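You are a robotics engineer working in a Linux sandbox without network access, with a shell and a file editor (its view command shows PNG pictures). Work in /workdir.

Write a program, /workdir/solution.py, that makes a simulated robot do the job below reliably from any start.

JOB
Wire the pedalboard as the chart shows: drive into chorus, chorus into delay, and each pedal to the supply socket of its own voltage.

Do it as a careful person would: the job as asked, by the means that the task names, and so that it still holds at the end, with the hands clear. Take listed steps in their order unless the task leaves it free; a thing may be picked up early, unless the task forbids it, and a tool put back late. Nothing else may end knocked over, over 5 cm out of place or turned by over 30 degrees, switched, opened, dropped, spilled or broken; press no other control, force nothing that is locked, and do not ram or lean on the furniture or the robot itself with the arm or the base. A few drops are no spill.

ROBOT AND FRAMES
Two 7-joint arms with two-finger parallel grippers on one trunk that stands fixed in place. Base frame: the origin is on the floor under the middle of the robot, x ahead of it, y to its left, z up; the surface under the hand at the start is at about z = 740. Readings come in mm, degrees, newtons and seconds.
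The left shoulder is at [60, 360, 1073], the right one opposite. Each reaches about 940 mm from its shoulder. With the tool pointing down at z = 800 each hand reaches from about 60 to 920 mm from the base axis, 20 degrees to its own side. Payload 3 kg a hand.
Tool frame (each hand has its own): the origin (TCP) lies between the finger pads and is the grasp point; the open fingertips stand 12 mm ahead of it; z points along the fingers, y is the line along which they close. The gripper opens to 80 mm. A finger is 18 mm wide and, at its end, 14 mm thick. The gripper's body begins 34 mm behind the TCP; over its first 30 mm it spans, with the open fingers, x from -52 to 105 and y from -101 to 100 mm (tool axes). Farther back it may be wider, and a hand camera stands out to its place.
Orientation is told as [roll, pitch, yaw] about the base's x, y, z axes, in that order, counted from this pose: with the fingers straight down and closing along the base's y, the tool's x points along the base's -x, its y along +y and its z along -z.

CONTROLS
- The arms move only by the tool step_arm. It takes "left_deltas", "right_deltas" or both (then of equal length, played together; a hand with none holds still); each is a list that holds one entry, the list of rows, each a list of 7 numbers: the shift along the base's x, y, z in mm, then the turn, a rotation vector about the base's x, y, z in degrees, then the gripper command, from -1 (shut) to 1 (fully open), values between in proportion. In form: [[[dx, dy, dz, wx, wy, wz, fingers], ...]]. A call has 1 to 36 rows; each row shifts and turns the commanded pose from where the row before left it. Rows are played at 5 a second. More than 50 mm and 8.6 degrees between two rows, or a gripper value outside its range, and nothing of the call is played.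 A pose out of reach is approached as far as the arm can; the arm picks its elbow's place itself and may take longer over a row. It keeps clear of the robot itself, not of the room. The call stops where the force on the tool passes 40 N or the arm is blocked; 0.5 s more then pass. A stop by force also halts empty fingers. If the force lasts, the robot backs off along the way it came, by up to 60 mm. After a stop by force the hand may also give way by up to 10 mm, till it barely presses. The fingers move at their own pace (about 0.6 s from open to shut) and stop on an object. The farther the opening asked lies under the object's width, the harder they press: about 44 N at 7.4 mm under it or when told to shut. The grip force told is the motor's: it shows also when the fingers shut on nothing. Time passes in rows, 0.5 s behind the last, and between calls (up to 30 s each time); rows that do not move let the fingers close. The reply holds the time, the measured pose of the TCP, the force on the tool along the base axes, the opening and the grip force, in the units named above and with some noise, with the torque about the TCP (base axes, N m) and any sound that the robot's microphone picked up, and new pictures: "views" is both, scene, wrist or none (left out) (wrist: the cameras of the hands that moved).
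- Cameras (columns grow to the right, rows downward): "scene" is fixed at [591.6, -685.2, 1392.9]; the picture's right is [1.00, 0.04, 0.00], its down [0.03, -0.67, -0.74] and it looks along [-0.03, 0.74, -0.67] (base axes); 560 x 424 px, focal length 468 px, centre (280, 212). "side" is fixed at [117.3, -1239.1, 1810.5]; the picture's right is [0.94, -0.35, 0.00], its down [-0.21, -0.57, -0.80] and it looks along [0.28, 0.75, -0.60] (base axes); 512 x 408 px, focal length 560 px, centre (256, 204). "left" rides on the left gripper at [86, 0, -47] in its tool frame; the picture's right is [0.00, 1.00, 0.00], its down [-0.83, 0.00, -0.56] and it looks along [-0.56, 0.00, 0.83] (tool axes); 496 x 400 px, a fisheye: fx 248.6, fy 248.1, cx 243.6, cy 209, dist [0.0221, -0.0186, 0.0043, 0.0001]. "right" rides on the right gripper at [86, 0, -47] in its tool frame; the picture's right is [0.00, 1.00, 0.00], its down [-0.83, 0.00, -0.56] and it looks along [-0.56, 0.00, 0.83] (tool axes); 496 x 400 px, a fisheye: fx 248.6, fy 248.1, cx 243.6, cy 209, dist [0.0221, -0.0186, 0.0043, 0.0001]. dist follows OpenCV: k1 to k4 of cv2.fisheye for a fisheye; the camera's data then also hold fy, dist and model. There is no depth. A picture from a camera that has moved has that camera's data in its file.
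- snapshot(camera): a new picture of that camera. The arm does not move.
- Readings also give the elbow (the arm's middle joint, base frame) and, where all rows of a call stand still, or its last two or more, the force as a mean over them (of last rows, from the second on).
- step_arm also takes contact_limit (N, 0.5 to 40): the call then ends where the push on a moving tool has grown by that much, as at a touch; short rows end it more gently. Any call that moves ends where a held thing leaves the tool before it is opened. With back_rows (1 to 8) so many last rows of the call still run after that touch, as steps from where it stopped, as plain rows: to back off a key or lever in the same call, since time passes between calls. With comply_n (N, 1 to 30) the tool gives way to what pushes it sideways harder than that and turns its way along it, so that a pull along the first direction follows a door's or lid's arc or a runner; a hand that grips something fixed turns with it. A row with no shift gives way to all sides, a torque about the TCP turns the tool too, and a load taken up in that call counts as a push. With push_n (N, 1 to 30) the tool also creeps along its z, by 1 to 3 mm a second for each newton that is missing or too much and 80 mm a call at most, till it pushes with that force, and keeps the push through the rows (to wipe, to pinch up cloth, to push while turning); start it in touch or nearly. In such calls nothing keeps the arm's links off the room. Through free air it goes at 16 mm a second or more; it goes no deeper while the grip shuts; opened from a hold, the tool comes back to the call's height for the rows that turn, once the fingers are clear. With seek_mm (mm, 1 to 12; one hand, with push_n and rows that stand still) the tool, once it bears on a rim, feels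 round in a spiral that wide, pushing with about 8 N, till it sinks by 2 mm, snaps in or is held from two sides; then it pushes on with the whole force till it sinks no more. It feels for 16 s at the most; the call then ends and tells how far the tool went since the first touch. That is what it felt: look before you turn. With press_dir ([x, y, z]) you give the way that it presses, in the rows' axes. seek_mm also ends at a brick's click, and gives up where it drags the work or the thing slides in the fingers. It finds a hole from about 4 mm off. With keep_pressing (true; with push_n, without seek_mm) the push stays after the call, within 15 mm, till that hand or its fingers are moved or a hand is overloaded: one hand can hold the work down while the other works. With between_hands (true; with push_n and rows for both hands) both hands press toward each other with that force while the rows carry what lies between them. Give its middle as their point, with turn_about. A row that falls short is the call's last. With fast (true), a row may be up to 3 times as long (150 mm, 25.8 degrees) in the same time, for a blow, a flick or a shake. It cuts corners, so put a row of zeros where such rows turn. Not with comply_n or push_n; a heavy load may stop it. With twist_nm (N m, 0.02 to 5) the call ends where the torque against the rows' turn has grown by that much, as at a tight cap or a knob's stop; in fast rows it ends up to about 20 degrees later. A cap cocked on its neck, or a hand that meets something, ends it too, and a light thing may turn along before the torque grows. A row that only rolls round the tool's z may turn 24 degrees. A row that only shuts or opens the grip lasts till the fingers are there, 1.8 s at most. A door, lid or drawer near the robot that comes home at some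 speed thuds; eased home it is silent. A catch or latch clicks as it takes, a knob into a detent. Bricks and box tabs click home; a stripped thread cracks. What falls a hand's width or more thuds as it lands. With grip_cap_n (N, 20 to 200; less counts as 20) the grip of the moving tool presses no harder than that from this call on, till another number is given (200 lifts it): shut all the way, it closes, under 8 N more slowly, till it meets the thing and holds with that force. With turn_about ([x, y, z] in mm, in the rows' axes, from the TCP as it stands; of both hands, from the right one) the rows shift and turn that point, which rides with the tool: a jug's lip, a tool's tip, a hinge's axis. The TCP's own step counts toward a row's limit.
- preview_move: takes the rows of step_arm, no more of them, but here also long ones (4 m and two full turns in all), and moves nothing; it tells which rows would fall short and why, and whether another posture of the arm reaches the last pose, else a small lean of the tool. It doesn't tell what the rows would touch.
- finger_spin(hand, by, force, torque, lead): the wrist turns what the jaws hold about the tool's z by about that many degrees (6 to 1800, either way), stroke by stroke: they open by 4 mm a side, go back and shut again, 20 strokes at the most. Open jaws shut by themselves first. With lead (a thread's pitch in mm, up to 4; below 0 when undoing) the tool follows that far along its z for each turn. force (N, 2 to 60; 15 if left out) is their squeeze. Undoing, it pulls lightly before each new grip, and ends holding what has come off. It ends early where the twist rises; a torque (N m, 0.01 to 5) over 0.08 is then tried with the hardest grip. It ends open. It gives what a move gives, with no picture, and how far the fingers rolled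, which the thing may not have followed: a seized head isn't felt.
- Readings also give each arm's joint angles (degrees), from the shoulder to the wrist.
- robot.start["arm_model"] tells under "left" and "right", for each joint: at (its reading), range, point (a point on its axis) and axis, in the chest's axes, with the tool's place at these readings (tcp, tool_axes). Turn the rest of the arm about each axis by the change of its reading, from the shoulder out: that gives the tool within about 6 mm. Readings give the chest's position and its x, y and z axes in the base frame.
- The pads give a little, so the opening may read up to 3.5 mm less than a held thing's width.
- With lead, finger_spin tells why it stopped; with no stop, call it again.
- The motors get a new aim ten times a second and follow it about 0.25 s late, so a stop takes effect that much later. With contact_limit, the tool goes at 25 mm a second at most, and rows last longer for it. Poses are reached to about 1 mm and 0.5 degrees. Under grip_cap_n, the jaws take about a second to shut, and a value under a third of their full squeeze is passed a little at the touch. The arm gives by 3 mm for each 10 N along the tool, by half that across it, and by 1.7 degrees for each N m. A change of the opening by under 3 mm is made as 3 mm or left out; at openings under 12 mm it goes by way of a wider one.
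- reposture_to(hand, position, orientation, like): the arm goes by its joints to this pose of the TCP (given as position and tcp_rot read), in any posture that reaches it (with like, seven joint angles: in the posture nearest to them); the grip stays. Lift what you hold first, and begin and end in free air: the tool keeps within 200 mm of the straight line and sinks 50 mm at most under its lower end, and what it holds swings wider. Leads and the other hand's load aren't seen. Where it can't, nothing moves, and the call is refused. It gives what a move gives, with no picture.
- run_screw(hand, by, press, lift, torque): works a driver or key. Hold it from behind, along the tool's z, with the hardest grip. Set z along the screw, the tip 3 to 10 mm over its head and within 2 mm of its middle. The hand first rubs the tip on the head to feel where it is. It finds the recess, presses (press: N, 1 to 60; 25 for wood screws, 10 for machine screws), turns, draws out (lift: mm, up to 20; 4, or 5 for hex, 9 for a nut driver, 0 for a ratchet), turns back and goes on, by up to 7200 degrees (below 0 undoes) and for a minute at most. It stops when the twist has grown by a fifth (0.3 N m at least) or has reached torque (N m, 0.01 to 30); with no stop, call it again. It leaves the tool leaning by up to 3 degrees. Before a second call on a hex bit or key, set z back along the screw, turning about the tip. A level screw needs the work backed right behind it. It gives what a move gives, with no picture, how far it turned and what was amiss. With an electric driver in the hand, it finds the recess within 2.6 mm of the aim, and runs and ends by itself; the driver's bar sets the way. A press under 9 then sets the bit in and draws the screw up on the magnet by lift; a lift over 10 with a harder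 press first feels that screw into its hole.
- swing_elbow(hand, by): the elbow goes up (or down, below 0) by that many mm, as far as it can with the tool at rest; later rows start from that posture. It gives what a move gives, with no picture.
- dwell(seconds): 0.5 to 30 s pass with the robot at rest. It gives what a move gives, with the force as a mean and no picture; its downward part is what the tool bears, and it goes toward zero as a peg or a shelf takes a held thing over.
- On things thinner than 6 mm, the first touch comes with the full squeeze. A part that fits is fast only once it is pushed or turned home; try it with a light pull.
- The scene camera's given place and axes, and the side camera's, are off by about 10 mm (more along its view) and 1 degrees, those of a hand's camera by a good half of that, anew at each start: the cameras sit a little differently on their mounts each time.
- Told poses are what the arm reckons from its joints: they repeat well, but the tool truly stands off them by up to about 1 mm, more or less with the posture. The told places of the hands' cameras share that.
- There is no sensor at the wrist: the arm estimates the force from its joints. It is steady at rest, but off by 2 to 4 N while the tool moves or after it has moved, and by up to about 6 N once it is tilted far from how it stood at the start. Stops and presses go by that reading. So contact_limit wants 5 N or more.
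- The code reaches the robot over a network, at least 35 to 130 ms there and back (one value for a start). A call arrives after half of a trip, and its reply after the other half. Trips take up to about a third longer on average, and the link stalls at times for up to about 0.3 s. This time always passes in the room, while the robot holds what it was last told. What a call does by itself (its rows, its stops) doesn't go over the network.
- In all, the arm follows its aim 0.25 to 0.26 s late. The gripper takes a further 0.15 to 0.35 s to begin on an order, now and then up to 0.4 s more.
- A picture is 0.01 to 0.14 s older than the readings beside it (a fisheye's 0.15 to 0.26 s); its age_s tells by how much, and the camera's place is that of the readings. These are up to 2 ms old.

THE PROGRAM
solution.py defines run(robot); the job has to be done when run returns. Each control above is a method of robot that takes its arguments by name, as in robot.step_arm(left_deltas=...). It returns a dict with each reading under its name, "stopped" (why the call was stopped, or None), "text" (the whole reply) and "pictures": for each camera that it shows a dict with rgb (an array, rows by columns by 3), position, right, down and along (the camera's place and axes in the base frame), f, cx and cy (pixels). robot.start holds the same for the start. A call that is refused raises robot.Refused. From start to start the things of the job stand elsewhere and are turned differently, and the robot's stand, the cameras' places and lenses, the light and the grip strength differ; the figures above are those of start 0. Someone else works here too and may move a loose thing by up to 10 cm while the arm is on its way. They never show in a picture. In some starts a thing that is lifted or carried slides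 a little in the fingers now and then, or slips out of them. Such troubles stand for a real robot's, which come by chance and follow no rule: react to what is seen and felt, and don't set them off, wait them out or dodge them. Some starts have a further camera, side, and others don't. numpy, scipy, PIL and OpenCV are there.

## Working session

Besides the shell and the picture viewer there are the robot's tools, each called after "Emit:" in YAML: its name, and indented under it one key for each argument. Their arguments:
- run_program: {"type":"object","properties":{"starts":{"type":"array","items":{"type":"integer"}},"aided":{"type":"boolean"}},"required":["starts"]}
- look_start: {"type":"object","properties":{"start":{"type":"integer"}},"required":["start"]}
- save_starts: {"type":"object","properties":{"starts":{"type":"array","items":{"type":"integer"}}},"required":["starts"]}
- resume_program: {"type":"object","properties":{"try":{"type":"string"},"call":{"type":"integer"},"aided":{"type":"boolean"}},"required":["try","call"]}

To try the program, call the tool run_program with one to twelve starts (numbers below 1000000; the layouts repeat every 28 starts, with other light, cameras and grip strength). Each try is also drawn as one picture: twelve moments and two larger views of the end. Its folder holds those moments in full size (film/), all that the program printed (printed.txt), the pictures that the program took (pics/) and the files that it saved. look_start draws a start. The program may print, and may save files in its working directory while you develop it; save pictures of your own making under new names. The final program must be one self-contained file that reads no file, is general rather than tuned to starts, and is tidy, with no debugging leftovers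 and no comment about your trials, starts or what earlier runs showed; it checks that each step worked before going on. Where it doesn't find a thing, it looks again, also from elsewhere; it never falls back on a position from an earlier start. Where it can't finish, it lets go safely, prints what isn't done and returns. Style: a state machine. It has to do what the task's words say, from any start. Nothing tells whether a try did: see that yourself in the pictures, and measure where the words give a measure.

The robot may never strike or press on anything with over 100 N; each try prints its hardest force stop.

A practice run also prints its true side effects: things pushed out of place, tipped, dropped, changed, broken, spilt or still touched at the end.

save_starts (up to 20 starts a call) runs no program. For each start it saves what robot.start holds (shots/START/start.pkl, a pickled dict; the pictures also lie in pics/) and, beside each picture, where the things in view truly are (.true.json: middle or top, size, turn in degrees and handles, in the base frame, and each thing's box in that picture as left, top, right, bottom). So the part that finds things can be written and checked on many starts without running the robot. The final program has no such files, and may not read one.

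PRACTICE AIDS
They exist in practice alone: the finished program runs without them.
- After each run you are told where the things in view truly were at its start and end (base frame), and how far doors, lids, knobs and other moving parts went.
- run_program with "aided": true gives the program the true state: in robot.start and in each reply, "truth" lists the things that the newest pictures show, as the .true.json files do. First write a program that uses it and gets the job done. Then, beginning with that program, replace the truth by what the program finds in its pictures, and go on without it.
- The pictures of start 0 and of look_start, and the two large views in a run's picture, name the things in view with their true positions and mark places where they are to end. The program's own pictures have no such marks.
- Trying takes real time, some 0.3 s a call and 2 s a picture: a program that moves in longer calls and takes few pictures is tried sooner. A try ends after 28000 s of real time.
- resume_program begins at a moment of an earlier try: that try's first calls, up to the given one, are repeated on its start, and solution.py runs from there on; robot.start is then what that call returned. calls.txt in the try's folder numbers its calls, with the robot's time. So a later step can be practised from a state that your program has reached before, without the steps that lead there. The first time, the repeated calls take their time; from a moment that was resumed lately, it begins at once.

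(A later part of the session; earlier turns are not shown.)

```bash
cd /workdir && cat src/c_table.py src/d_held.py
```

```text
# ---------------------------------------------------------------- the leads on the table

@dataclass(frozen=True)
class Kind:
    """The sizes of a kind of lead. A plug is a pin, a round body and a tapered relief, which the cable leaves."""
    name: str
    diameter: float
    pin: float
    cable: float
    gauge: float
    settling: float                    # seconds until a hoisted lead hangs still
    body: float = 27.0
    relief: float = 10.0

    @property
    def nose(self):
        return self.body / 2 + self.pin

    @property
    def heel(self):
        return self.body / 2 + self.relief


PATCH = Kind("patch", diameter=14.0, pin=30.0, cable=190.0, gauge=4.7, settling=5.0)
POWER = Kind("power", diameter=11.0, pin=9.5, cable=450.0, gauge=3.7, settling=14.0)
RIM = 1.6                              # the ends of a plug's body are rounded over this length
UNSEEN_LEAD = 45.0                     # the cost of leaving a lead unexplained, against the costs of traced cables


@dataclass(eq=False)
class Plug:
    """A plug as seen from above: the middle of its body and the heading of its pin."""
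    kind: Kind
    centre: np.ndarray
    heading: float
    score: float

    def point(self, ahead):
        return self.centre + ahead * unit(self.heading)[:2]

    def offset(self, point):
        """How far a point lies ahead of the body's middle, and to its left."""
        return placed((point - self.centre)[None], [0, 0], -self.heading)[0]


def outline(view, corners):
    """The convex outline in the picture of a box, given by its eight corners in binary order."""
    blend = np.linspace(0, 1, 5)[:, None]
    edges = [corners[a] + blend * (corners[a | bit] - corners[a]) for a in range(8) for bit in (1, 2, 4)]
    return cv2.convexHull(np.round(view.project(np.concatenate(edges))).astype(np.int32))


def open_sight(view, board, seated):
    """The pixels that show neither the lens's rim, nor the own hand, nor the board with its seated plugs."""
    rows, columns = view.rgb.shape[:2]
    mask = np.zeros((rows, columns), np.uint8)
    cv2.circle(mask, np.round(view.centre).astype(int), int(1.03 * view.focal[0]), 255, -1)
    mask[:2], mask[:, :2], mask[:, -2:], mask[-60:] = 0, 0, 0, 0
    half = view.opening / 2
    for side, (length, breadth, height) in itertools.product((-1, 1), FINGER_SHAPE):
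        corners = lattice((-length - 2, length + 2), side * (half + np.add(breadth, (-3, 3))), np.add(height, (-2, 3)))
        cv2.fillConvexPoly(mask, outline(view, view.tcp + corners @ view.tool.T), 0)
    for outs, lefts, heights in board.solids(seated):
        cuts = np.linspace(*lefts, math.ceil(np.ptp(lefts) / 32) + 1)
        for piece in zip(cuts, cuts[1:]):
            corners = np.array([board.place(*corner) for corner in itertools.product(outs, piece, heights)])
            if np.linalg.norm(corners.mean(axis=0)[:2] - view.position[:2]) < 500:
                cv2.fillConvexPoly(mask, outline(view, corners), 0)
    return mask


class Map:
    """A level plane seen from above, pieced together from views: how black and how red it is at each place."""

    def __init__(self, views, board, seated, low, high, step, height):
        self.low, self.step = np.array(low, float), step
        shape = np.ceil((np.array(high) - low) / step).astype(int)
        self.rgb = np.zeros((*shape, 3), np.uint8)  #DEV
        self.black, self.red = np.zeros(shape, np.float32), np.zeros(shape, np.float32)
        nearest = np.full(shape, np.inf, np.float32)
        for view in views:
            first = np.clip((view.position[:2] - 400 - self.low) / step, 0, shape - 1).astype(int)
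            last = np.clip((view.position[:2] + 400 - self.low) / step, first + 1, shape).astype(int)
            window = np.s_[first[0]:last[0], first[1]:last[1]]
            grid = plane_grid([*(self.low + first * step), TABLE_Z + height], [step, 0, 0], [0, step, 0],
                              *(last - first))
            layers = view.resample(grid, np.dstack([view.rgb, open_sight(view, board, seated)]))
            rgb, seen = layers[..., :3], layers[..., 3] > 250
            border = cv2.distanceTransform(seen.astype(np.uint8), cv2.DIST_L2, 3) * step
            distance = np.linalg.norm(grid[..., :2] - view.position[:2], axis=-1) + 25 * np.maximum(12 - border, 0)
            better = seen & (distance < nearest[window])
            self.rgb[window][better] = rgb[better]  #DEV
            for whole, part in zip((nearest, self.black, self.red), (distance, *self._classify(rgb, seen))):
                whole[window][better] = part[better]
        self.seen = np.isfinite(nearest).astype(np.float32)
        self.covered = np.maximum(self.black, self.red)
        self.bulky = cv2.morphologyEx(self.covered, cv2.MORPH_OPEN, self.disc(7))

    def disc(self, diameter):
        return cv2.getStructuringElement(cv2.MORPH_ELLIPSE, (int(diameter / self.step) | 1,) * 2)

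    def _classify(self, rgb, seen):
        """Black is what has no colour and is much darker than the table right around it, so that shadows don't count."""
        red, green, blue = (cv2.GaussianBlur(rgb[..., k].astype(np.float32), (0, 0), 0.6) for k in range(3))
        level = np.round(green).astype(np.uint8)
        ground = cv2.morphologyEx(cv2.medianBlur(level * seen, 3), cv2.MORPH_CLOSE, self.disc(27)).astype(np.float32)
        floor = cv2.erode(np.where(seen, level, 255).astype(np.uint8), self.disc(15 if self.step < 1 else 7))
        black = np.clip(((ground - green) / np.maximum(ground - floor, 0.4 * ground + 3) - 0.35) / 0.45, 0, 1)
        redness = np.clip(((red - 2 * green + blue) / (red + 20) - 0.05) / 0.4, 0, 1)
        warmth = (red - green * (red[seen].sum() + 1) / (green[seen].sum() + 1)) / (red + 20)
        return black * np.clip(np.minimum(1 - 2 * redness, (0.22 - warmth) / 0.1), 0, 1), redness

    def colour(self, kind):
        return self.red if kind is PATCH else self.black

    def sample(self, layer, points):
        index = (np.asarray(points)[..., :2] - self.low) / self.step
        return ndimage.map_coordinates(layer, np.moveaxis(index, -1, 0), order=1, cval=0.4)

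    def points(self, mask):
        return np.argwhere(mask) * self.step + self.low


def placed(shape, centres, headings):
    """The points of a flat shape for each pair of centre and heading."""
    angle = np.radians(np.asarray(headings, float))[..., None]
    x = shape[:, 0] * np.cos(angle) - shape[:, 1] * np.sin(angle)
    y = shape[:, 0] * np.sin(angle) + shape[:, 1] * np.cos(angle)
    return np.asarray(centres)[..., None, :2] + np.stack([x, y], axis=-1)


def plug_likeness(table, kind, centres, headings, margin):
    """How well a plug's outline fits at these places: its colour inside it, and something else around it."""
    half, radius = kind.body / 2, kind.diameter / 2
    lengthwise = np.linspace(margin - half, half - margin, 6)
    parts = ((lattice(lengthwise, [margin - radius, 0, radius - margin]), 1.0),
             (lattice([-half - 3, -half - 7, -half - 12], [0]), 0.3),
             (lattice(lengthwise, [radius + margin + 0.5]), -0.25),
             (lattice(lengthwise, [-radius - margin - 0.5]), -0.25),
             (lattice([half + margin + 1, half + margin + 5, half + 14], [1.5 - radius, 0, radius - 1.5]), -0.4),
             (lattice([-half - 5, -half - 9], [-radius - 0.5, radius + 0.5]), -0.15))
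    layer = table.colour(kind) + 0.4 * (1 - table.seen)
    return sum(weight * table.sample(layer, placed(shape, centres, headings)).mean(axis=-1)
               for shape, weight in parts) / 1.3


def polish_plug(table, plug, margin):
    """The plug moved to where its outline fits best."""
    centre, heading, score = plug.centre, plug.heading, plug.score
    for size in (1.5, 1.0, 0.6, 0.3):
        steps = np.array(list(itertools.product((-2, -1, 0, 1, 2), repeat=3))) * size
        centres, headings = placed(steps[:, :2], centre, heading), heading + 2.5 * steps[:, 2]
        scores = plug_likeness(table, plug.kind, centres, headings, margin)
        weights = np.exp((scores - scores.max()) / 0.006)
        weights /= weights.sum()
        centre, heading, score = weights @ centres, weights @ headings, scores.max()
    return Plug(plug.kind, centre, wrap(heading), float(score))


def overlap(plug, other):
    x, y = other.offset(plug.centre)
    return abs(x) < plug.kind.body and abs(y) < 0.7 * plug.kind.diameter


def find_plugs(table, kind, margin=2.0, least=0.55):
    """All that looks like a loose plug of this kind, the best first; a doubtful one is listed both ways round."""
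    solid = (table.colour(kind) > 0.5).astype(np.uint8)
    depth = cv2.distanceTransform(solid, cv2.DIST_L2, 5) * table.step
    ridge = depth > cv2.dilate(depth, None) - table.step / 2
    seeds = table.points(ridge & (depth > 0.3 * kind.diameter))
    if not len(seeds):
        return []
    seeds = seeds[np.unique(np.round(seeds / 2.5), axis=0, return_index=True)[1]]
    headings = np.arange(0, 360, 10.0)
    scores = plug_likeness(table, kind, seeds[:, None], headings[None], margin)
    rough, plugs = [], []
    for seed, turn in zip(*np.unravel_index(np.argsort(-scores, axis=None), scores.shape)):
        if scores[seed, turn] < least - 0.12 or len(rough) >= 30:
            break
        if all(np.linalg.norm(seeds[seed] - other.centre) > 12 or abs(wrap(headings[turn] - other.heading)) > 90
               for other in rough):
            rough.append(Plug(kind, seeds[seed], headings[turn], 0.0))
    for plug in sorted((polish_plug(table, plug, margin) for plug in rough), key=lambda plug: -plug.score):
        rivals = [other for other in plugs if overlap(plug, other)]
        if plug.score > least and all(abs(wrap(plug.heading - other.heading)) > 90 and other.score < plug.score + 0.2
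                                      for other in rivals):
            plugs.append(plug)
    return plugs[:20]


def without_parallax(plug, view):
    """Seen from behind or ahead, the end of a round body seems shifted lengthwise."""
    slope = (plug.centre - view.position[:2]) @ unit(plug.heading)[:2] / (view.position[2] - TABLE_Z)
    return Plug(plug.kind, plug.point(-0.35 * plug.kind.diameter * slope), plug.heading, plug.score)


def seat_gap(levels, board, kind, socket):
    """How far a plug stands out of its socket, by where its body ends; None if it is gone.

    `levels` are maps at the sockets' height from different viewpoints: what lies on the table differs between them.
    """
    layers = [cv2.morphologyEx(level.colour(kind), cv2.MORPH_CLOSE, level.disc(4)) for level in levels]

    def share(lengthwise, across, ends):
        points = placed(lattice(lengthwise, across), ends, board.yaw)
        return np.min([level.sample(layer, points) for level, layer in zip(levels, layers)], axis=0).mean(axis=-1)

    flanks = np.array([-1, 1]) * (kind.diameter / 2 - 1.3)
    trials = lattice(np.arange(-3, kind.pin + 4, 0.5), np.arange(-2, 2.1, 0.5))
    ends = np.array([board.place(kind.body - RIM + gap, board.left(socket) + aside, 0) for gap, aside in trials])
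    filled = share(np.arange(-8, 14), [0], ends)
    step = filled * (share(np.arange(1, 7), flanks, ends) - share(-np.arange(1, 7), flanks, ends))
    LOG.step = (step.max(), trials[step.argmax()], filled[np.abs(trials[:, 0]) < 2].max())  #DEV
    if step.max() > 0.35:
        return float(trials[step.argmax(), 0])
    return 0.0 if filled[np.abs(trials[:, 0]) < 2].max() > 0.5 else None


class Trace:
    """All likely courses of the cable that leaves a plug, grown step by step along its colour."""
    STEP = 6.0
    TURNS = np.array([0, -3, 3, -7, 7, -12, 12, -19, 19], float)

    def __init__(self, table, miss, plug, beam=350):
        points, angles, costs = plug.point(-plug.kind.heel)[None], np.array([plug.heading + 180]), np.zeros(1)
        self.layers = [(points, angles, costs, None)]
        for _ in range(int(plug.kind.cable / self.STEP) + 5):
            parents = np.repeat(np.arange(len(costs)), len(self.TURNS))
            turns = np.tile(self.TURNS, len(costs))
            angles = angles[parents] + turns
            strides = self.STEP * np.stack([np.cos(np.radians(angles)), np.sin(np.radians(angles))], axis=1)
            points = points[parents] + strides
            costs = (costs[parents] + (turns / 22) ** 2 + 0.5 * table.sample(miss, points)
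                     + 0.5 * table.sample(miss, points - strides / 2))
            order = np.argsort(costs)
            cells = np.round(np.column_stack([points / 2.5, angles % 360 / 8])[order]).astype(np.int64)
            keep = order[np.sort(np.unique(cells @ [1 << 30, 1 << 10, 1], return_index=True)[1])[:beam]]
            points, angles, costs = points[keep], angles[keep], costs[keep]
            self.layers.append((points, angles, costs, parents[keep]))
            if costs[0] > 0.7 * UNSEEN_LEAD:
                break

    def best(self, closing_cost):
        """The cheapest course, where closing_cost(length, points, headings) is added for ending there."""
        totals = [costs + closing_cost(k * self.STEP, points, angles)
                  for k, (points, angles, costs, _) in enumerate(self.layers)]
        last = int(np.argmin([total.min() for total in totals]))
        index, course = int(totals[last].argmin()), []
        for points, _, _, parents in self.layers[last::-1]:
            course.append(points[index])
            index = None if parents is None else parents[index]
        return float(totals[last].min()), np.array(course[::-1])

    def to_plug(self, plug):
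        """Cost and course if the cable ends in this loose plug."""
        def closing(length, points, angles):
            gap = placed(points - plug.point(-plug.kind.heel), [0, 0], -plug.heading)
            return ((gap[:, 1] / 4) ** 2 + (np.maximum(np.abs(gap[:, 0]) - self.STEP, 0) / 4) ** 2
                    + (wrap(angles - plug.heading) / 35) ** 2 + ((length - gap[:, 0] - plug.kind.cable) / 9) ** 2)
        return self.best(closing)

    def to_socket(self, kind, heel):
        """Cost and course if the cable rises to a seated plug's heel; that raised part isn't traced."""
        def closing(length, points, angles):
            rest, gap = kind.cable - length, heel[:2] - points
            distance, bearing = np.linalg.norm(gap, axis=1), np.degrees(np.arctan2(gap[:, 1], gap[:, 0]))
            return (((distance - 0.85 * rest) / 18) ** 2 + (wrap(angles - bearing) / 50) ** 2
                    + (0.02 * rest if 70 <= rest <= 110 else 1e3))
        return self.best(closing)

    def to_nowhere(self, kind):
        """Cost and course if the cable's other end isn't seen."""
        return self.best(lambda length, *_: 0.3 * abs(kind.cable - length))


def miss_costs(table, kind):
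    """What it costs a traced cable to pass each place: nothing on the middle of its colour, little where hidden."""
    own = cv2.GaussianBlur(table.colour(kind), (0, 0), 1.0 / table.step)
    other = table.colour(POWER if kind is PATCH else PATCH)
    cover = np.maximum(cv2.dilate(1 - table.seen, None, iterations=2), 0.9 * cv2.dilate(other, None))
    return np.minimum(1.6 * np.clip(1 - own / 0.8, 0, 1), 1.6 - 1.25 * cover).astype(np.float32)


@dataclass(eq=False)
class Lead:
    """A loose lead: those of its plugs that are seen, the course of its cable, and how ill all that fits the map."""
    plugs: tuple
    course: np.ndarray
    cost: float


class Tangle:
    """The loose plugs of one kind on a map, and the ways in which cables may join them."""

    def __init__(self, table, kind):
        self.kind, self.plugs = kind, find_plugs(table, kind)
        miss = miss_costs(table, kind)
        self.traces = traces = {plug: Trace(table, miss, plug) for plug in self.plugs}
        leads = [self._lead((plug,), *traces[plug].to_nowhere(kind), 35, 14) for plug in self.plugs]
        for a, b in itertools.combinations(self.plugs, 2):
            if np.linalg.norm(a.centre - b.centre) < kind.cable + 2 * kind.heel + 25 and not overlap(a, b):
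                leads.append(self._lead((a, b), *min(traces[a].to_plug(b), traces[b].to_plug(a), key=by_cost), 50))
        self.leads = sorted((lead for lead in leads if lead.cost < UNSEEN_LEAD), key=lambda lead: lead.cost)[:40]

    @staticmethod
    def _lead(plugs, misfit, course, worst_misfit, extra=0.0):
        return Lead(plugs, course, sum(100 * (0.85 - plug.score) for plug in plugs) + min(misfit, worst_misfit) + extra)

    def explain(self, count, taken=(), start=0):
        """The least cost of so many loose leads that share no plug with each other or with `taken`, and those leads."""
        best = (count * UNSEEN_LEAD, [])
        for number, lead in enumerate(self.leads[start:] if count else (), start):
            if not any(overlap(plug, other) for plug in lead.plugs for other in taken):
                cost, others = self.explain(count - 1, taken + lead.plugs, number + 1)
                best = min(best, (lead.cost + cost, [lead] + others), key=by_cost)
        return best

    def tethers(self, heel, extra=lambda plug: 0.0):
        """For each plug, the cost of its ending the lead that hangs from the seated plug with this heel."""
        return [(self._lead((plug,), *self.traces[plug].to_socket(self.kind, heel), 35, extra(plug)).cost, plug)
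                for plug in self.plugs]

    def tethered_plug(self, heel, other_heels, loose_leads, suspicion):
        """The plug that ends the lead which hangs from the seated plug with this heel; None if that isn't clear.

        The other plugs have to be explained as the ends of the leads that hang from `other_heels` and of `loose_leads`
        further ones. `suspicion` is an extra cost of taking a plug for the one sought.
        """
        others = [sorted(self.tethers(other), key=by_cost)[:4] for other in other_heels]

        def rest(taken, number=0):
            if number == len(others):
                return self.explain(loose_leads, taken)[0]
            return min([UNSEEN_LEAD + rest(taken, number + 1)]
                       + [cost + rest(taken + (plug,), number + 1) for cost, plug in others[number]
                          if not any(overlap(plug, other) for other in taken)])

        choices = [(UNSEEN_LEAD + rest(()), None)]
        choices += [(cost + rest((plug,)), plug) for cost, plug in self.tethers(heel, suspicion)]
        choices.sort(key=by_cost)
        LOG.choices = choices  #DEV
        least, best = choices[0]
        rivals = [cost for cost, plug in choices[1:] if not (plug and best and overlap(plug, best))]
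        return best if min(rivals, default=np.inf) > least + 8 else None


def held_patch_plug(view, middle, tilt):
    """How a patch plug sits in the fingers, from the two red rims of its body.

    Takes a guess at the body's middle in the tool's axes and at the angle by which the pin points up, and returns a
    better one, or the same if the rims aren't seen.
    """
    red, green, blue = (view.rgb[..., k].astype(np.float32) for k in range(3))
    redness = np.maximum(np.minimum(red - green, red - 2 * green + blue), 4)
    rear, front = np.radians(np.linspace(-50, 10, 7)), np.radians(np.linspace(20, 65, 7))
    around = np.concatenate([rear, np.pi - rear, front, np.pi - front])
    lengthwise = np.repeat([1, -1], len(around) // 2) * (PATCH.body / 2 - RIM)

    def contrast(image, trials, width):
        tilt = np.radians(trials[:, 3:])
        total = 0.0
        for sign in (1, -1):
            radius = PATCH.diameter / 2 + 0.1 - sign * width
            down = -radius * np.sin(around)
            local = np.stack(np.broadcast_arrays(lengthwise * np.cos(tilt) - down * np.sin(tilt), radius * np.cos(around),
                                                 lengthwise * np.sin(tilt) + down * np.cos(tilt)), axis=-1)
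            pixels = view.project(view.tcp + (local + trials[:, None, :3]) @ view.tool.T)
            total += sign * ndimage.map_coordinates(image, [pixels[..., 1], pixels[..., 0]], order=1)
        return total.mean(axis=1)

    def surprise(trials):
        return 2 * np.log1p(((trials - [*middle, tilt - 1]) / [3, 1, 1.5, 6]) ** 2).sum(axis=1)

    trials = lattice(range(-12, 9), (-1, 0, 1), range(1, 16), range(-27, 19, 3))
    rough = cv2.GaussianBlur(100 * redness / (redness + 25), (0, 0), 2.0)
    best = trials[(contrast(rough, trials, 1.2) - surprise(trials)).argmax()]
    smooth = cv2.GaussianBlur(redness, (0, 0), 0.9)
    fit = minimize(lambda x: (surprise(x[None]) - contrast(smooth, x[None], 0.5))[0], best, method="Nelder-Mead",
                   options={"initial_simplex": best + np.vstack([np.zeros(4), np.diag([1, 0.5, 1, 2])])})
    LOG.fit = fit.fun  #DEV
    return (fit.x[:3] * [1, 0, 1], fit.x[3] + 1.0) if -fit.fun > 8 else (middle, tilt)
```

```bash
cd /workdir && cat src/e_rig.py src/f_survey.py
```

```text
# ---------------------------------------------------------------- the arms

WRIST_BACK, WRIST_ASIDE = 207.0, 88.0      # the wrist's centre, from the TCP: along the tool and across it
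ARM_STRETCH = (235.0, 712.0)               # from the shoulder to the wrist's centre


def pose(position, yaw=0.0, pitch=0.0, roll=0.0):
    """A tool pose as six numbers. The yaw isn't wrapped, so it also tells which way round the wrist stands."""
    return np.array([*position, roll, pitch, yaw], float)


def camera_pose(position, yaw=0.0, pitch=0.0, roll=0.0):
    """The tool pose that puts the hand's camera at this position."""
    return pose(np.asarray(position, float) - tool_axes(roll, pitch, yaw) @ CAMERA_IN_TOOL, yaw, pitch, roll)


def shifted(start, shift):
    return start + np.concatenate([shift, np.zeros(3)])


def at_height(start, z):
    return shifted(start, (z - start[2]) * UP)


class Rig:
    """Moves the two arms through poses and takes their pictures."""

    def __init__(self, robot):
        self.robot = robot
        self.reading = robot.start
        self.mounts = {hand: np.zeros(6) for hand in HANDS}
        self.winding = {hand: self.reading[hand + "_tcp_rot"][2] for hand in HANDS}
        self.opening = {hand: 80.0 for hand in HANDS}
        self.sounds = ""
        model = robot.start["arm_model"]
        self.shoulder = {hand: np.add(self.reading["chest position"], model[hand]["point"][0]) for hand in HANDS}
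        self.wrist_range = {hand: sorted(SIDE[hand] * np.array(model[hand]["range"][-1])) for hand in HANDS}

    def pose(self, hand):
        roll, pitch, yaw = self.reading[hand + "_tcp_rot"]
        return pose(self.reading[hand + "_position"], self.winding[hand] + wrap(yaw - self.winding[hand]), pitch, roll)

    def width(self, hand):
        return self.reading[hand + "_width"]

    def _note(self, reply):
        self.reading = reply
        self.sounds += " " + str(reply.get("heard") or "")

    def heard(self, sound):
        """Whether this sound was heard since it was last asked for."""
        found, self.sounds = sound in self.sounds, self.sounds.replace(sound, "")
        return found

    def _posture(self, hand, target):
        """How far the arm is stretched at this pose, and in which direction."""
        approach = tool_axes(*target[3:])[:, 2]
        wrist = target[:3] - WRIST_BACK * approach - self.shoulder[hand]
        across = wrist - approach * (wrist @ approach)
        return (np.linalg.norm(wrist - WRIST_ASIDE * across / np.linalg.norm(across)),
                math.degrees(math.atan2(wrist[1], wrist[0])))

    def yaw_range(self, hand, target):
        bearing = self._posture(hand, target)[1]
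        return bearing + self.wrist_range[hand][0] + 3, bearing + self.wrist_range[hand][1] - 3

    def strain(self, hand, *targets):
        """A cost that grows near the arm's limits and is infinite beyond them."""
        total = 0.0
        for target in targets:
            stretch, (low, high) = self._posture(hand, target)[0], self.yaw_range(hand, target)
            spare_turn = min(target[5] - low, high - target[5])
            if spare_turn < -1e-6 or not ARM_STRETCH[0] < stretch < ARM_STRETCH[1]:
                return np.inf
            total += max(stretch - ARM_STRETCH[1] + 35, 0) / 7 + max(25 - spare_turn, 0) / 6
        return total

    def _rows(self, hand, poses):
        rows = []
        for before, after in zip(poses, poses[1:]):
            turn = Rotation.from_matrix(tool_axes(*after[3:]) @ tool_axes(*before[3:]).T).as_rotvec(degrees=True)
            rows.append([float(x) for x in (*(after[:3] - before[:3]), *turn, self.opening[hand] / 40.0 - 1.0)])
        return rows

    def _trace(self, hand, waypoints, stride, turn):
        """Poses one row apart along straight lines through the waypoints."""
        poses = [self.pose(hand)]
        for target in waypoints:
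            change = target - poses[-1]
            count = math.ceil(max(np.linalg.norm(change[:3]) / stride, np.linalg.norm(change[3:]) / turn, 1e-6))
            poses += list(np.linspace(poses[-1], target, count + 1)[1:])
        return poses

    def move(self, paths, stride=45.0, rest=1, **options):
        """Takes each named hand through its waypoints, then rests some rows. Returns why it stopped early, or None."""
        traces = {hand: self._trace(hand, waypoints, stride, 8.0) for hand, waypoints in paths.items()}
        length = max(len(trace) for trace in traces.values()) + rest
        traces = {hand: trace + trace[-1:] * (length - len(trace)) for hand, trace in traces.items()}
        for first in range(0, length - 1, 36):
            pieces = {hand: trace[first:first + 37] for hand, trace in traces.items()}
            deltas = {hand + "_deltas": [self._rows(hand, piece)] for hand, piece in pieces.items()}
            self._note(self.robot.step_arm(**deltas, views="none", **options))
            stopped = self.reading["stopped"]
            for hand, piece in pieces.items():
                gaps = [np.linalg.norm(step[:3] - self.reading[hand + "_position"])
                        + abs(wrap(step[5] - self.reading[hand + "_tcp_rot"][2])) for step in piece]
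                if not options and gaps[-1] > 15:
                    stopped = stopped or "the arm fell short"
                self.winding[hand] = piece[int(np.argmin(gaps))][5]
            LOG.move(self, paths, options, stopped)  #DEV
            if stopped:
                return stopped
        return None

    def travel(self, paths, stride=45.0, rest=1):
        """A move through free air."""
        stopped = self.move(paths, stride, rest)
        if stopped:
            raise Trouble(stopped)

    def straighten_elbow(self, hand):
        """Brings back an elbow that has wandered to the side. The hand must be high in free air."""
        joints, aim = self.reading[hand + "_joint angles"], self.pose(hand)
        if abs(joints[2]) > 11:
            bearing = SIDE[hand] * -self._posture(hand, aim)[1]
            like = [bearing, 20, 0, joints[3], 0, 70, bearing + SIDE[hand] * aim[5]]
            try:
                self._note(self.robot.reposture_to(hand=hand, position=aim[:3].tolist(), like=like,
                                                   orientation=aim[3:].tolist()))
            except self.robot.Refused:
                self._note(self.robot.swing_elbow(hand=hand, by=150))
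            if abs(joints[2]) > 30 or abs(self.reading[hand + "_joint angles"][2]) > 9: LOG.say("repost", hand=hand, a=joints, b=self.reading[hand + "_joint angles"])  #DEV

    def wait(self, seconds):
        self._note(self.robot.dwell(seconds=seconds))

    def set_fingers(self, hand, opening):
        self.opening[hand] = opening
        if self.move({hand: []}, rest=5):      # a stop halts the fingers too
            self.move({hand: []}, rest=5)

    def reaches(self, hand, waypoints):
        """Whether the arm can follow these waypoints from where it stands."""
        rows = self._rows(hand, self._trace(hand, waypoints, 1000.0, 120.0))
        try:
            reply = self.robot.preview_move(**{hand + "_deltas": [rows]})
        except self.robot.Refused:
            return False
        LOG.note("preview", text=reply["text"], hand=hand, waypoints=waypoints)  #DEV
        return "fall short" not in reply["text"]

    def view(self, hand, reply):
        return View(hand, reply["pictures"][hand], self.mounts[hand], self.pose(hand), self.width(hand))

    def look(self, hand):
        reply = self.robot.snapshot(camera=hand)
        self.sounds += " " + str(reply.get("heard") or "")
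        view = self.view(hand, reply)
        LOG.look(self, view)  #DEV
        return view

    def look_from(self, poses):
        """Takes the hands to these poses, or as near as they reach, lets them settle and returns their pictures."""
        paths = {}
        for hand, target in poses.items():
            stretch, bearing = self._posture(hand, target)
            paths[hand] = [shifted(target, -max(stretch - ARM_STRETCH[1] + 10, 0) * unit(bearing))]
        self.travel(paths, rest=4)
        return [self.look(hand) for hand in poses]


# ---------------------------------------------------------------- finding the board

# Camera stands for the calibration, about a socket: (distance in front, height above, yaw, pitch, roll).
CALIBRATION_STANDS = ((140, 135, 0, 0, 0), (135, 135, 42, 0, 0), (135, 135, -42, 0, 0), (105, 165, 0, 25, 0),
                      (135, 140, 0, 5, 22), (135, 140, 0, 5, -22), (165, 110, 0, -15, 0), (125, 92, 0, 0, 0))


def search_pedals(rig):
    """Rough places of the pedals, from the first pictures or else from other viewpoints."""
    views = [rig.view(hand, rig.robot.start) for hand in HANDS]
    for x, y in ((560, 200), (480, 330), (640, 200)):
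        places = spot_pedals(views)
        if places:
            return places
        views = rig.look_from({hand: pose([x, SIDE[hand] * y, 1060]) for hand in HANDS})
    return spot_pedals(views)


def first_board(rig, pedals):
    """A first estimate of the board from the rows of sockets, and the views that gave it."""
    ends = sorted(pedals.values(), key=lambda place: place[1])
    middle = np.mean(ends, axis=0)
    along = unit(90)
    views, places = [], {box: [] for box in BOXES}
    for shift, back in ((-55, 190), (55, 190), (-150, 160), (0, 150)):
        views += rig.look_from({hand: camera_pose(middle + [-back, shift + SIDE[hand] * 165, back])
                                for hand in HANDS})
        for view in views[-2:]:
            for box, trio in find_socket_rows(find_holes(view, middle, along), along).items():
                place = locate_row(view, trio)
                if abs(place[2] - middle[2]) < 30 and abs(place[0] - middle[0]) < 70:
                    places[box].append((np.linalg.norm(place - view.position), place))
        if all(places.values()):
            nearest = {box: min(places[box], key=by_cost)[1] for box in BOXES}
            origin = np.mean(list(nearest.values()), axis=0)
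            origin[2] = middle[2]
            line = np.array(list(nearest.values()))
            yaw = -math.degrees(math.atan(np.polyfit(line[:, 1], line[:, 0], 1)[0]))
            return Board(origin, yaw, {box: (nearest[box] - origin) @ unit(yaw + 90) for box in BOXES}), views
    return None, views


def calibration_views(rig, board):
    """Pictures of the outer boxes from many sides, and a close one of the inner boxes."""
    order = sorted(BOXES, key=board.offsets.get)
    outer, inner = {"left": order[3], "right": order[0]}, {"left": order[2], "right": order[1]}
    views = []
    for out, height, yaw, pitch, roll in CALIBRATION_STANDS:
        stand = -out * unit(board.yaw + yaw) + height * UP - 1.5 * roll * board.along
        views += rig.look_from({hand: camera_pose(board.socket(outer[hand], 1) - SIDE[hand] * 15 * board.along + stand,
                                                  board.yaw + yaw, pitch, roll) for hand in HANDS})
    for hand in HANDS:
        aims = {other: board.socket(outer[other], 1) + SIDE[other] * 50 * board.along for other in HANDS}
        aims[hand] = board.socket(inner[hand], 1) + SIDE[hand] * 25 * board.along
        rig.move({other: [camera_pose(aims[other] - 140 * board.inward + 110 * UP, board.yaw)] for other in HANDS},
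                 rest=4)
        views.append(rig.look(hand))
    return views


def calibrate(views, board, mounts):
    """The board and the camera mounts that explain these views, with the errors of the sightings."""
    sightings = []
    for view in views:
        rows = find_socket_rows(find_holes(view, board.origin, board.along), board.along)
        for box, trio in rows.items():
            if np.linalg.norm(locate_row(view, trio) - board.socket(box, 1)) < 45:
                sightings += [(view, box, index, hole[0]) for index, hole in enumerate(trio)]
    if len(sightings) < 36:
        raise Trouble("too few sockets were seen")
    board, mounts, _ = adjust(sightings, board, mounts)
    sightings = []
    for view in views:
        view.set_mount(mounts[view.hand])
        holes = find_holes(view, board.origin, board.along)
        for box, index in itertools.product(BOXES, range(3)):
            socket = board.socket(box, index)
            if np.linalg.norm(socket - view.position) < 260:
                sightings += [(view, box, index, hole[0]) for hole in holes
                              if hole[2] == box and np.linalg.norm(hole[1] - socket) < 3.0]
    if any(sum(view.hand == hand for view, *_ in sightings) < 18 for hand in HANDS):
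        raise Trouble("the sightings of the sockets don't agree")
    return adjust(sightings, board, mounts)
```

```bash
cd /workdir && cat src/g_plan.py
```

```text
# ---------------------------------------------------------------- choosing a grasp and a way

BODY_GRIP = -4.0                       # where a plug is held to be plugged in, from the middle of its body
CARRY_Z = TABLE_Z + 82.0               # the fingers pass over seated plugs
CLEAR_Z = TABLE_Z + 100.0              # the whole hand passes over the knobs
OPEN_GROUND = 150.0                    # from this far out the hand may turn freely at any height
HANG_BEHIND = 72.0                     # a hoisted lead's other plug hangs so far behind the hand
WORK_WIDTH = 425.0                     # to either side of the board's middle; other things may lie beyond
RELAYING_COST = 22.0                   # of an extra move, against the costs of awkward grasps and postures
WORST_COST = 60.0
FLIPPED_PITCH = 10.0                   # lifts the camera of a flipped hand over the knobs
RAKE_PITCH = -20.0
RAKE_NEAREST = 17.5                    # how near to the boxes' faces the raking fingers come down


@functools.lru_cache(maxsize=None)
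def hand_points(opening):
    """Points all over the lower parts of the hand, in tool axes."""
    def fill(*ranges):
        return lattice(*(np.linspace(a, b, math.ceil(abs(b - a) / 11) + 1) for a, b in ranges))

    fingers = [fill((-length, length), side * (opening / 2 + np.array(breadth)), height)
               for side in (-1, 1) for length, breadth, height in FINGER_SHAPE]
    return np.concatenate(fingers + [fill(x, y, (z[1] - 22, z[1])) for x, y, z in HAND_SHAPE])


def clearance(board, seated, target, opening):
    """How near the hand comes to the board, what is plugged in, the chart, or what lies beyond the work area."""
    (low, high), middle = board.span(), board.middle()
    chart = ((-400, -145), (low - 40, high + 40), (TABLE_Z, TABLE_Z + 300))
    beyond = ((-400, 600), (middle - 999, middle - WORK_WIDTH), (TABLE_Z, TABLE_Z + 25))
    bounds = np.array([*board.solids(seated), *board.loops(seated), chart, beyond])
    points = target[:3] + hand_points(opening) @ tool_axes(*target[3:]).T
    points = np.column_stack([*board.coordinates(points), points[:, 2]])
    gaps = np.maximum(bounds[:, None, :, 0] - points, points - bounds[:, None, :, 1])
    gaps[..., 2] = points[:, 2] - bounds[:, None, 2, 1]
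    return float(np.linalg.norm(np.maximum(gaps, 0), axis=-1).min())


def fingertips_down(place, yaw, pitch, z=TABLE_Z):
    """The pose over this place at which the fingertips' lowest edge is at height z."""
    lean = math.radians(abs(pitch))
    return pose([*place[:2], z + FINGERTIP * math.cos(lean) + 9 * math.sin(lean)], yaw, pitch)


@dataclass
class Grasp:
    """A way to take a plug: how far toward its tip, how far off its heading, and with what lean of the hand."""
    plug: Plug
    ahead: float = BODY_GRIP
    skew: float = 0.0
    pitch: float = 0.0
    flip: float = 0.0                  # half a turn either way puts the camera on the pin's side
    raised: float = 0.0                # how far above the table the plug is
    crowded: bool = False              # whether a cable lies where a finger comes down

    @property
    def direct(self):
        """Whether the plug can go into a socket as it is held."""
        return self.ahead == BODY_GRIP and abs(self.skew) <= 12 and (self.flip != 0 or -10 <= self.pitch <= 0)

    @property
    def pitch_range(self):
        """How the hand may lean at a socket without touching the boxes or their knobs."""
        return (2, 25) if self.flip else (-22, 10)

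    @property
    def thickness(self):
        return self.plug.kind.diameter if self.ahead < self.plug.kind.body / 2 + 9 else 6.0

    @property
    def opening(self):
        skew = math.radians(abs(self.skew))
        return (self.thickness + 11) / math.cos(skew) + 18 * math.tan(skew)

    def pose(self, near_yaw=0.0):
        """The pose with the fingertips level with the plug's underside, wound the way that is nearest to `near_yaw`."""
        yaw = near_yaw + wrap(self.plug.heading + self.skew + self.flip - near_yaw)
        return fingertips_down(self.plug.point(self.ahead), yaw, self.pitch, TABLE_Z + self.raised)

    def awkwardness(self):
        return abs(self.pitch) / 7 + abs(self.skew) / 6 + abs(self.ahead - BODY_GRIP) / 5 + abs(self.flip) / 120

    def _share(self, table, layer, offsets, heading):
        strips = lattice(np.linspace(-10, 10, 7), [*offsets, *-offsets])
        return float(table.sample(layer, placed(strips, self.plug.point(self.ahead), heading)).mean())

    def beside(self, table, layer):
        """How much of the ground right beside the plug this layer of the map covers; what lies there gets pinched."""
        return self._share(table, layer, self.plug.kind.diameter / 2 + np.array([3.5, 5.5]), self.plug.heading)

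    def crowding(self, table, layer):
        """The same for all the ground that the fingers come down on or sweep."""
        prints = self.opening / 2 + np.linspace(0, 14, 8)
        return self._share(table, layer, prints, self.plug.heading + self.skew) + self.beside(table, layer) / 6


def grasps(plug):
    """The ways to take a plug. A patch plug isn't flipped, since the camera has to see it from behind in the fingers."""
    ways = list(itertools.product((BODY_GRIP, 6, 13, 26, 36), (0, -12, 12, -25, 25), (0, -10, -20, 15, 30, 42)))
    if plug.kind is POWER:
        ways += itertools.product([BODY_GRIP], (0, -12, 12), [FLIPPED_PITCH], (-180, 180))
    return [Grasp(plug, *way) for way in ways if way[0] < plug.kind.nose - 7]


def plain_grasps(plug):
    return [grasp for grasp in grasps(plug) if grasp.direct and not grasp.skew]


def hemmed_in(board, lead):
    """Whether a lead lies so close along the board that the hand couldn't take it once other plugs are seated."""
    sockets = {socket for link in board.links for socket in link[1:]}
    return not any(grasp.awkwardness() < 11 and clearance(board, sockets, grasp.pose(), grasp.opening) > 10
                   for plug in lead.plugs for grasp in grasps(plug))


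def clutter(table, centres, reach):
    """How much lies around these places; plugs count for more than cables."""
    around = lattice(*[np.linspace(-reach, reach, 21)] * 2)
    points = np.asarray(centres)[..., None, :2] + around[np.hypot(*around.T) <= reach]
    return table.sample(table.covered, points).mean(axis=-1) + 3 * table.sample(table.bulky, points).mean(axis=-1)


@dataclass
class Plan:
    """Which hand goes to which pose, how it takes a plug there, and the way that it then goes.

    With no socket the plug is only laid elsewhere; with no grasp the fingers rake.
    """
    cost: float
    hand: str
    grasp: Grasp
    start: np.ndarray
    way: list
    socket: tuple = None
    landing: np.ndarray = None         # where the lead's other plug should come to lie


class Planner:
    """Finds the next move for one link, given the table as last seen and the sockets that are taken."""

    def __init__(self, rig, board, table, link, seated, setbacks):
        self.rig, self.board, self.table, self.seated, self.setbacks = rig, board, table, seated, setbacks
        self.kind, *self.sockets = link
        self.anchor = next((socket for socket in self.sockets if socket in seated), None)
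        self.layings = {}

    def other(self, socket):
        return self.sockets[1 - self.sockets.index(socket)]

    def side(self, first):
        """1 if the link's other socket lies to the left of this one, else -1."""
        return math.copysign(1, self.board.left(self.other(first)) - self.board.left(first))

    def setbacks_near(self, place, radius):
        return sum(np.linalg.norm(setback - place[:2]) < radius for setback in self.setbacks)

    def grasp_cost(self, grasp):
        """The cost of what is in the way of a grasp, and of earlier failures with it."""
        room = clearance(self.board, self.seated, grasp.pose(), grasp.opening)
        if room < 5:
            return np.inf
        return (max(14 - room, 0) + 40 * grasp.crowding(self.table, self.table.covered)
                + 220 * grasp.crowding(self.table, self.table.bulky)
                + 6 * self.setbacks_near(grasp.pose(), 10) + 12 * self.setbacks_near(grasp.plug.centre, 40))

    def front(self, socket, pitch, flip=0.0):
        """The pose at carrying height from which a held plug is lowered in front of its socket."""
        return pose(self.board.place(self.kind.nose + 14, self.board.left(socket), CARRY_Z), self.board.yaw + flip, pitch)

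    def socket_strain(self, hand, socket, pitch, flip=0.0):
        """A patch plug may lie tipped, which the hand makes up for by leaning."""
        home = self.board.place(self.kind.body / 2, self.board.left(socket), TABLE_Z + SOCKET_HEIGHT + 8)
        return self.rig.strain(hand, pose(home, self.board.yaw + flip, pitch + (7 if self.kind is PATCH else 0)))

    def course(self, socket, turn, length):
        """Place and heading of a cable `length` from its seated plug, if it bends by `turn` to the left of the board."""
        steps = (np.arange(40) + 0.5) * length / 40
        headings = self.board.yaw + 180 - turn * np.minimum(steps / min(0.6 * self.kind.cable, 260), 1)
        start = self.board.place(self.kind.body + self.kind.relief, self.board.left(socket), TABLE_Z)
        return start + sum(map(unit, headings)) * length / 40, headings[-1]

    def second_plan(self, first, hand, grasp):
        """Takes the lead's second plug round to the front of its socket, with slack in the cable and without a loop."""
        board, side, socket, way = self.board, self.side(first), self.other(first), []
        yaw = board.yaw + grasp.flip
        start = grasp.pose(yaw + 135 * side)
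        if side * (start[5] - yaw) > 120:
            radius = 0.9 * self.kind.cable / (math.pi / 2)
            place = board.place(max(37 + radius, OPEN_GROUND), board.left(first) + side * (radius + 15), CARRY_Z)
            way.append(pose(place, yaw + 90 * side, grasp.pitch))
        cost = self.socket_strain(hand, socket, grasp.pitch, grasp.flip) + self.rig.strain(hand, start, *way)
        return Plan(cost, hand, grasp, start, way + [self.front(socket, grasp.pitch, grasp.flip)], socket)

    def laying_way(self, hand, socket, turn, pitch):
        """From where the lead hangs free down to its socket. A cable is stiff, so the hand arcs about the other plug."""
        kind, way = self.kind, []
        length = kind.cable + kind.heel
        radius = math.hypot(length, CARRY_Z - TABLE_Z)
        for lean in np.linspace(math.asin(HANG_BEHIND / radius), math.asin(length / radius), 6, endpoint=False):
            place, along = self.course(socket, turn, length - radius * math.sin(lean))
            target = pose(place + radius * math.cos(lean) * UP, along - 180, pitch)
            target[5] = np.clip(target[5], *np.add(self.rig.yaw_range(hand, target), (25, -25)))
            way.append(target)
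        way[0][:2] = (self.course(socket, turn, length)[0] + HANG_BEHIND * unit(way[0][5]))[:2]
        return [at_height(way[0], CARRY_Z + kind.cable + kind.nose - 35)] + way

    def laying(self, hand, socket, pitch):
        """The best way to hoist a lead by one plug and lay it out toward this socket: cost, way, other plug's place."""
        if (hand, socket, pitch) in self.layings:
            return self.layings[hand, socket, pitch]
        kind, best = self.kind, (np.inf, None, None)
        for turn in self.side(socket) * np.array([15, 30, 45, 60, 75, 90]):
            landing, heading = self.course(socket, turn, kind.cable + kind.heel)
            out, left = self.board.coordinates(landing)
            if not OPEN_GROUND + 15 < out < 360 or abs(left - self.board.middle()) > WORK_WIDTH - 75:
                continue
            way = self.laying_way(hand, socket, turn, pitch)
            second = max(min(self.second_plan(socket, other, grasp).cost + grasp.awkwardness() for other in HANDS
                             for grasp in plain_grasps(Plug(kind, landing[:2], heading + error, 1.0)))
                         for error in (-12, 12))
            cost = (self.rig.strain(hand, *way) / 4 + self.socket_strain(hand, socket, pitch) + min(second, 25)
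                    + 25 * clutter(self.table, landing, 50) + max(230 - out, 0) / 30 + 6 * self.setbacks_near(landing, 30))
            if cost < best[0]:
                best = (cost, way + [self.front(socket, pitch)], landing[:2])
        self.layings[hand, socket, pitch] = best
        return best

    def easiest_start(self, hand, grasp):
        return grasp.pose(np.mean(self.rig.yaw_range(hand, grasp.pose())))

    def insertions(self, grasp):
        """The plans that take a plug to a socket with this grasp, costed without the grasp itself."""
        if self.anchor:
            return [self.second_plan(self.anchor, hand, grasp) for hand in HANDS]
        plans = []
        for hand, socket in itertools.product(() if grasp.flip else HANDS, self.sockets):
            start, (cost, way, landing) = self.easiest_start(hand, grasp), self.laying(hand, socket, grasp.pitch)
            plans.append(Plan(cost - self.least_laying + self.rig.strain(hand, start), hand, grasp, start, way, socket,
                              landing))
        return plans

    def least_laying(self):
        """The part of a laying's cost that no choice avoids."""
        return min(WORST_COST, *(self.laying(*choice)[0] for choice in itertools.product(HANDS, self.sockets, (0, -10))))

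    def resting_place(self, hand, grasp, start):
        """The pose at which to lay a held plug down, clear of other things and handy for its socket, or None."""
        board, kind = self.board, self.kind
        spots = lattice(np.arange(OPEN_GROUND, 340, 20), board.middle() + np.arange(-340, 341, 20), range(-100, 101, 25))
        centres = board.origin[:2] - spots[:, :1] * board.inward[:2] + spots[:, 1:2] * board.along[:2]
        headings, shifts = start[5] - grasp.flip + spots[:, 2], centres - start[:2]
        distances = np.linalg.norm(shifts, axis=1)
        costs = (distances / 60 + np.abs(spots[:, 2]) / 25 + np.maximum(-shifts @ unit(start[5] - grasp.flip)[:2], 0) / 60
                 + 60 * clutter(self.table, centres, 36) + 20 * (distances < 45))
        if self.anchor:
            out, aside = spots[:, 0] - kind.body - kind.relief, spots[:, 1] - board.left(self.anchor)
            natural = board.yaw + 180 - 1.6 * np.degrees(np.arctan2(aside, out))
            costs += np.abs(wrap(headings - natural)) / 8 + np.abs(np.hypot(out, aside) / kind.cable - 0.9) * 15
            costs[np.hypot(out, aside) > kind.cable] = np.inf
        for number in np.argsort(costs)[:400]:
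            laid = Plug(kind, centres[number], wrap(headings[number]), 1.0)
            target = Grasp(laid, grasp.ahead, 0.0, grasp.pitch, grasp.flip).pose(headings[number] + grasp.flip)
            if (np.isfinite(costs[number]) and self.rig.strain(hand, target) < 4
                    and any(plan.cost < 12 for again in plain_grasps(laid) for plan in self.insertions(again))):
                return target
        return None

    def plans(self, plugs, worst):
        """Plans for these plugs, the best first: straight into a socket, or else to a better place on the table."""
        plans = []
        for plug in plugs:
            own = np.clip(self.board.coordinates(plug.centre)[0], 0, 300) / 100 + 30 * max(0.9 - plug.score, 0)
            for grasp in grasps(plug):
                cost = own + grasp.awkwardness() + self.grasp_cost(grasp)
                if cost > worst:
                    continue
                options = self.insertions(grasp) if grasp.direct else []
                for hand in () if grasp.flip else HANDS:
                    start = self.easiest_start(hand, grasp)
                    options.append(Plan(RELAYING_COST + self.rig.strain(hand, start), hand, grasp, start, []))
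                plans += [replace(plan, cost=cost + plan.cost) for plan in options if cost + plan.cost < worst]
        for plan in sorted(plans, key=lambda plan: plan.cost)[:30]:
            if plan.socket is None:
                target = self.resting_place(plan.hand, plan.grasp, plan.start)
                if target is None:
                    continue
                plan.way = [at_height(target, CARRY_Z), target]
            yield plan

    def regrips(self, socket, gap, lay_out):
        """Plans that take a plug which stands `gap` out of its socket, and put it back, after a new laying or at once."""
        board, kind, plans = self.board, self.kind, []
        plug = Plug(kind, board.place(kind.body / 2 + gap, board.left(socket), 0)[:2], board.yaw, 1.0)
        for hand, pitch in itertools.product(HANDS, (0, -10)):
            cost, way, landing = (self.laying(hand, socket, pitch) if lay_out else
                                  (self.socket_strain(hand, socket, pitch), [self.front(socket, pitch)], None))
            grasp = Grasp(plug, pitch=pitch, raised=SOCKET_HEIGHT - kind.diameter / 2)
            plans.append(Plan(cost + grasp.awkwardness(), hand, grasp, grasp.pose(), way, socket, landing))
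        return sorted((plan for plan in plans if np.isfinite(plan.cost)), key=lambda plan: plan.cost)

    def rakings(self, leads):
        """Plans that put the shut fingers down on the board's side of a lead, near a plug, and draw it outward."""
        board, plans = self.board, []
        for lead in leads:
            kind, centres = lead.plugs[0].kind, np.array([plug.centre for plug in lead.plugs])
            bodies = np.array([plug.point(ahead) for plug in lead.plugs for ahead in (-12, 0, 12)])
            points = np.concatenate([bodies, lead.course])
            outs, lefts = board.coordinates(points)
            edges = outs - np.repeat([kind.diameter / 2, kind.gauge / 2], [len(bodies), len(lead.course)])
            for point, left in zip(points, lefts):
                gap = edges[np.abs(lefts - left) < 15].min() - RAKE_NEAREST
                out = RAKE_NEAREST + max(gap - 14, 0)
                stroke = max(OPEN_GROUND + 10 - out, 80)
                start = fingertips_down(board.place(out, left, 0), board.yaw, RAKE_PITCH, TABLE_Z + 1)
                end = shifted(start, stroke * (0.25 * np.sign(lefts.mean() - left) * board.along - board.inward))
                if out + stroke > 330 or min(clearance(board, self.seated, p, 0.0) for p in (start, end)) < 2:
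                    continue
                cost = (max(10 - gap, 0) + abs(np.linalg.norm(centres - point, axis=1).min() - 50) / 15
                        + 3 * self.setbacks_near(start, 20))
                plans += [Plan(cost + self.rig.strain(hand, start, end), hand, None, start, [end]) for hand in HANDS]
        return sorted((plan for plan in plans if plan.cost < WORST_COST), key=lambda plan: plan.cost)

    def withdrawal(self, start):
        """Up a little and straight away from the board, so that the cable comes out from under its edge."""
        out = self.board.coordinates(start[:3])[0]
        if out >= OPEN_GROUND - 20:
            return [at_height(start, CARRY_Z)]
        raised = at_height(start, max(start[2], TABLE_Z + 55))
        return [raised, at_height(shifted(raised, (out - OPEN_GROUND + 20) * self.board.inward), CARRY_Z)]
```

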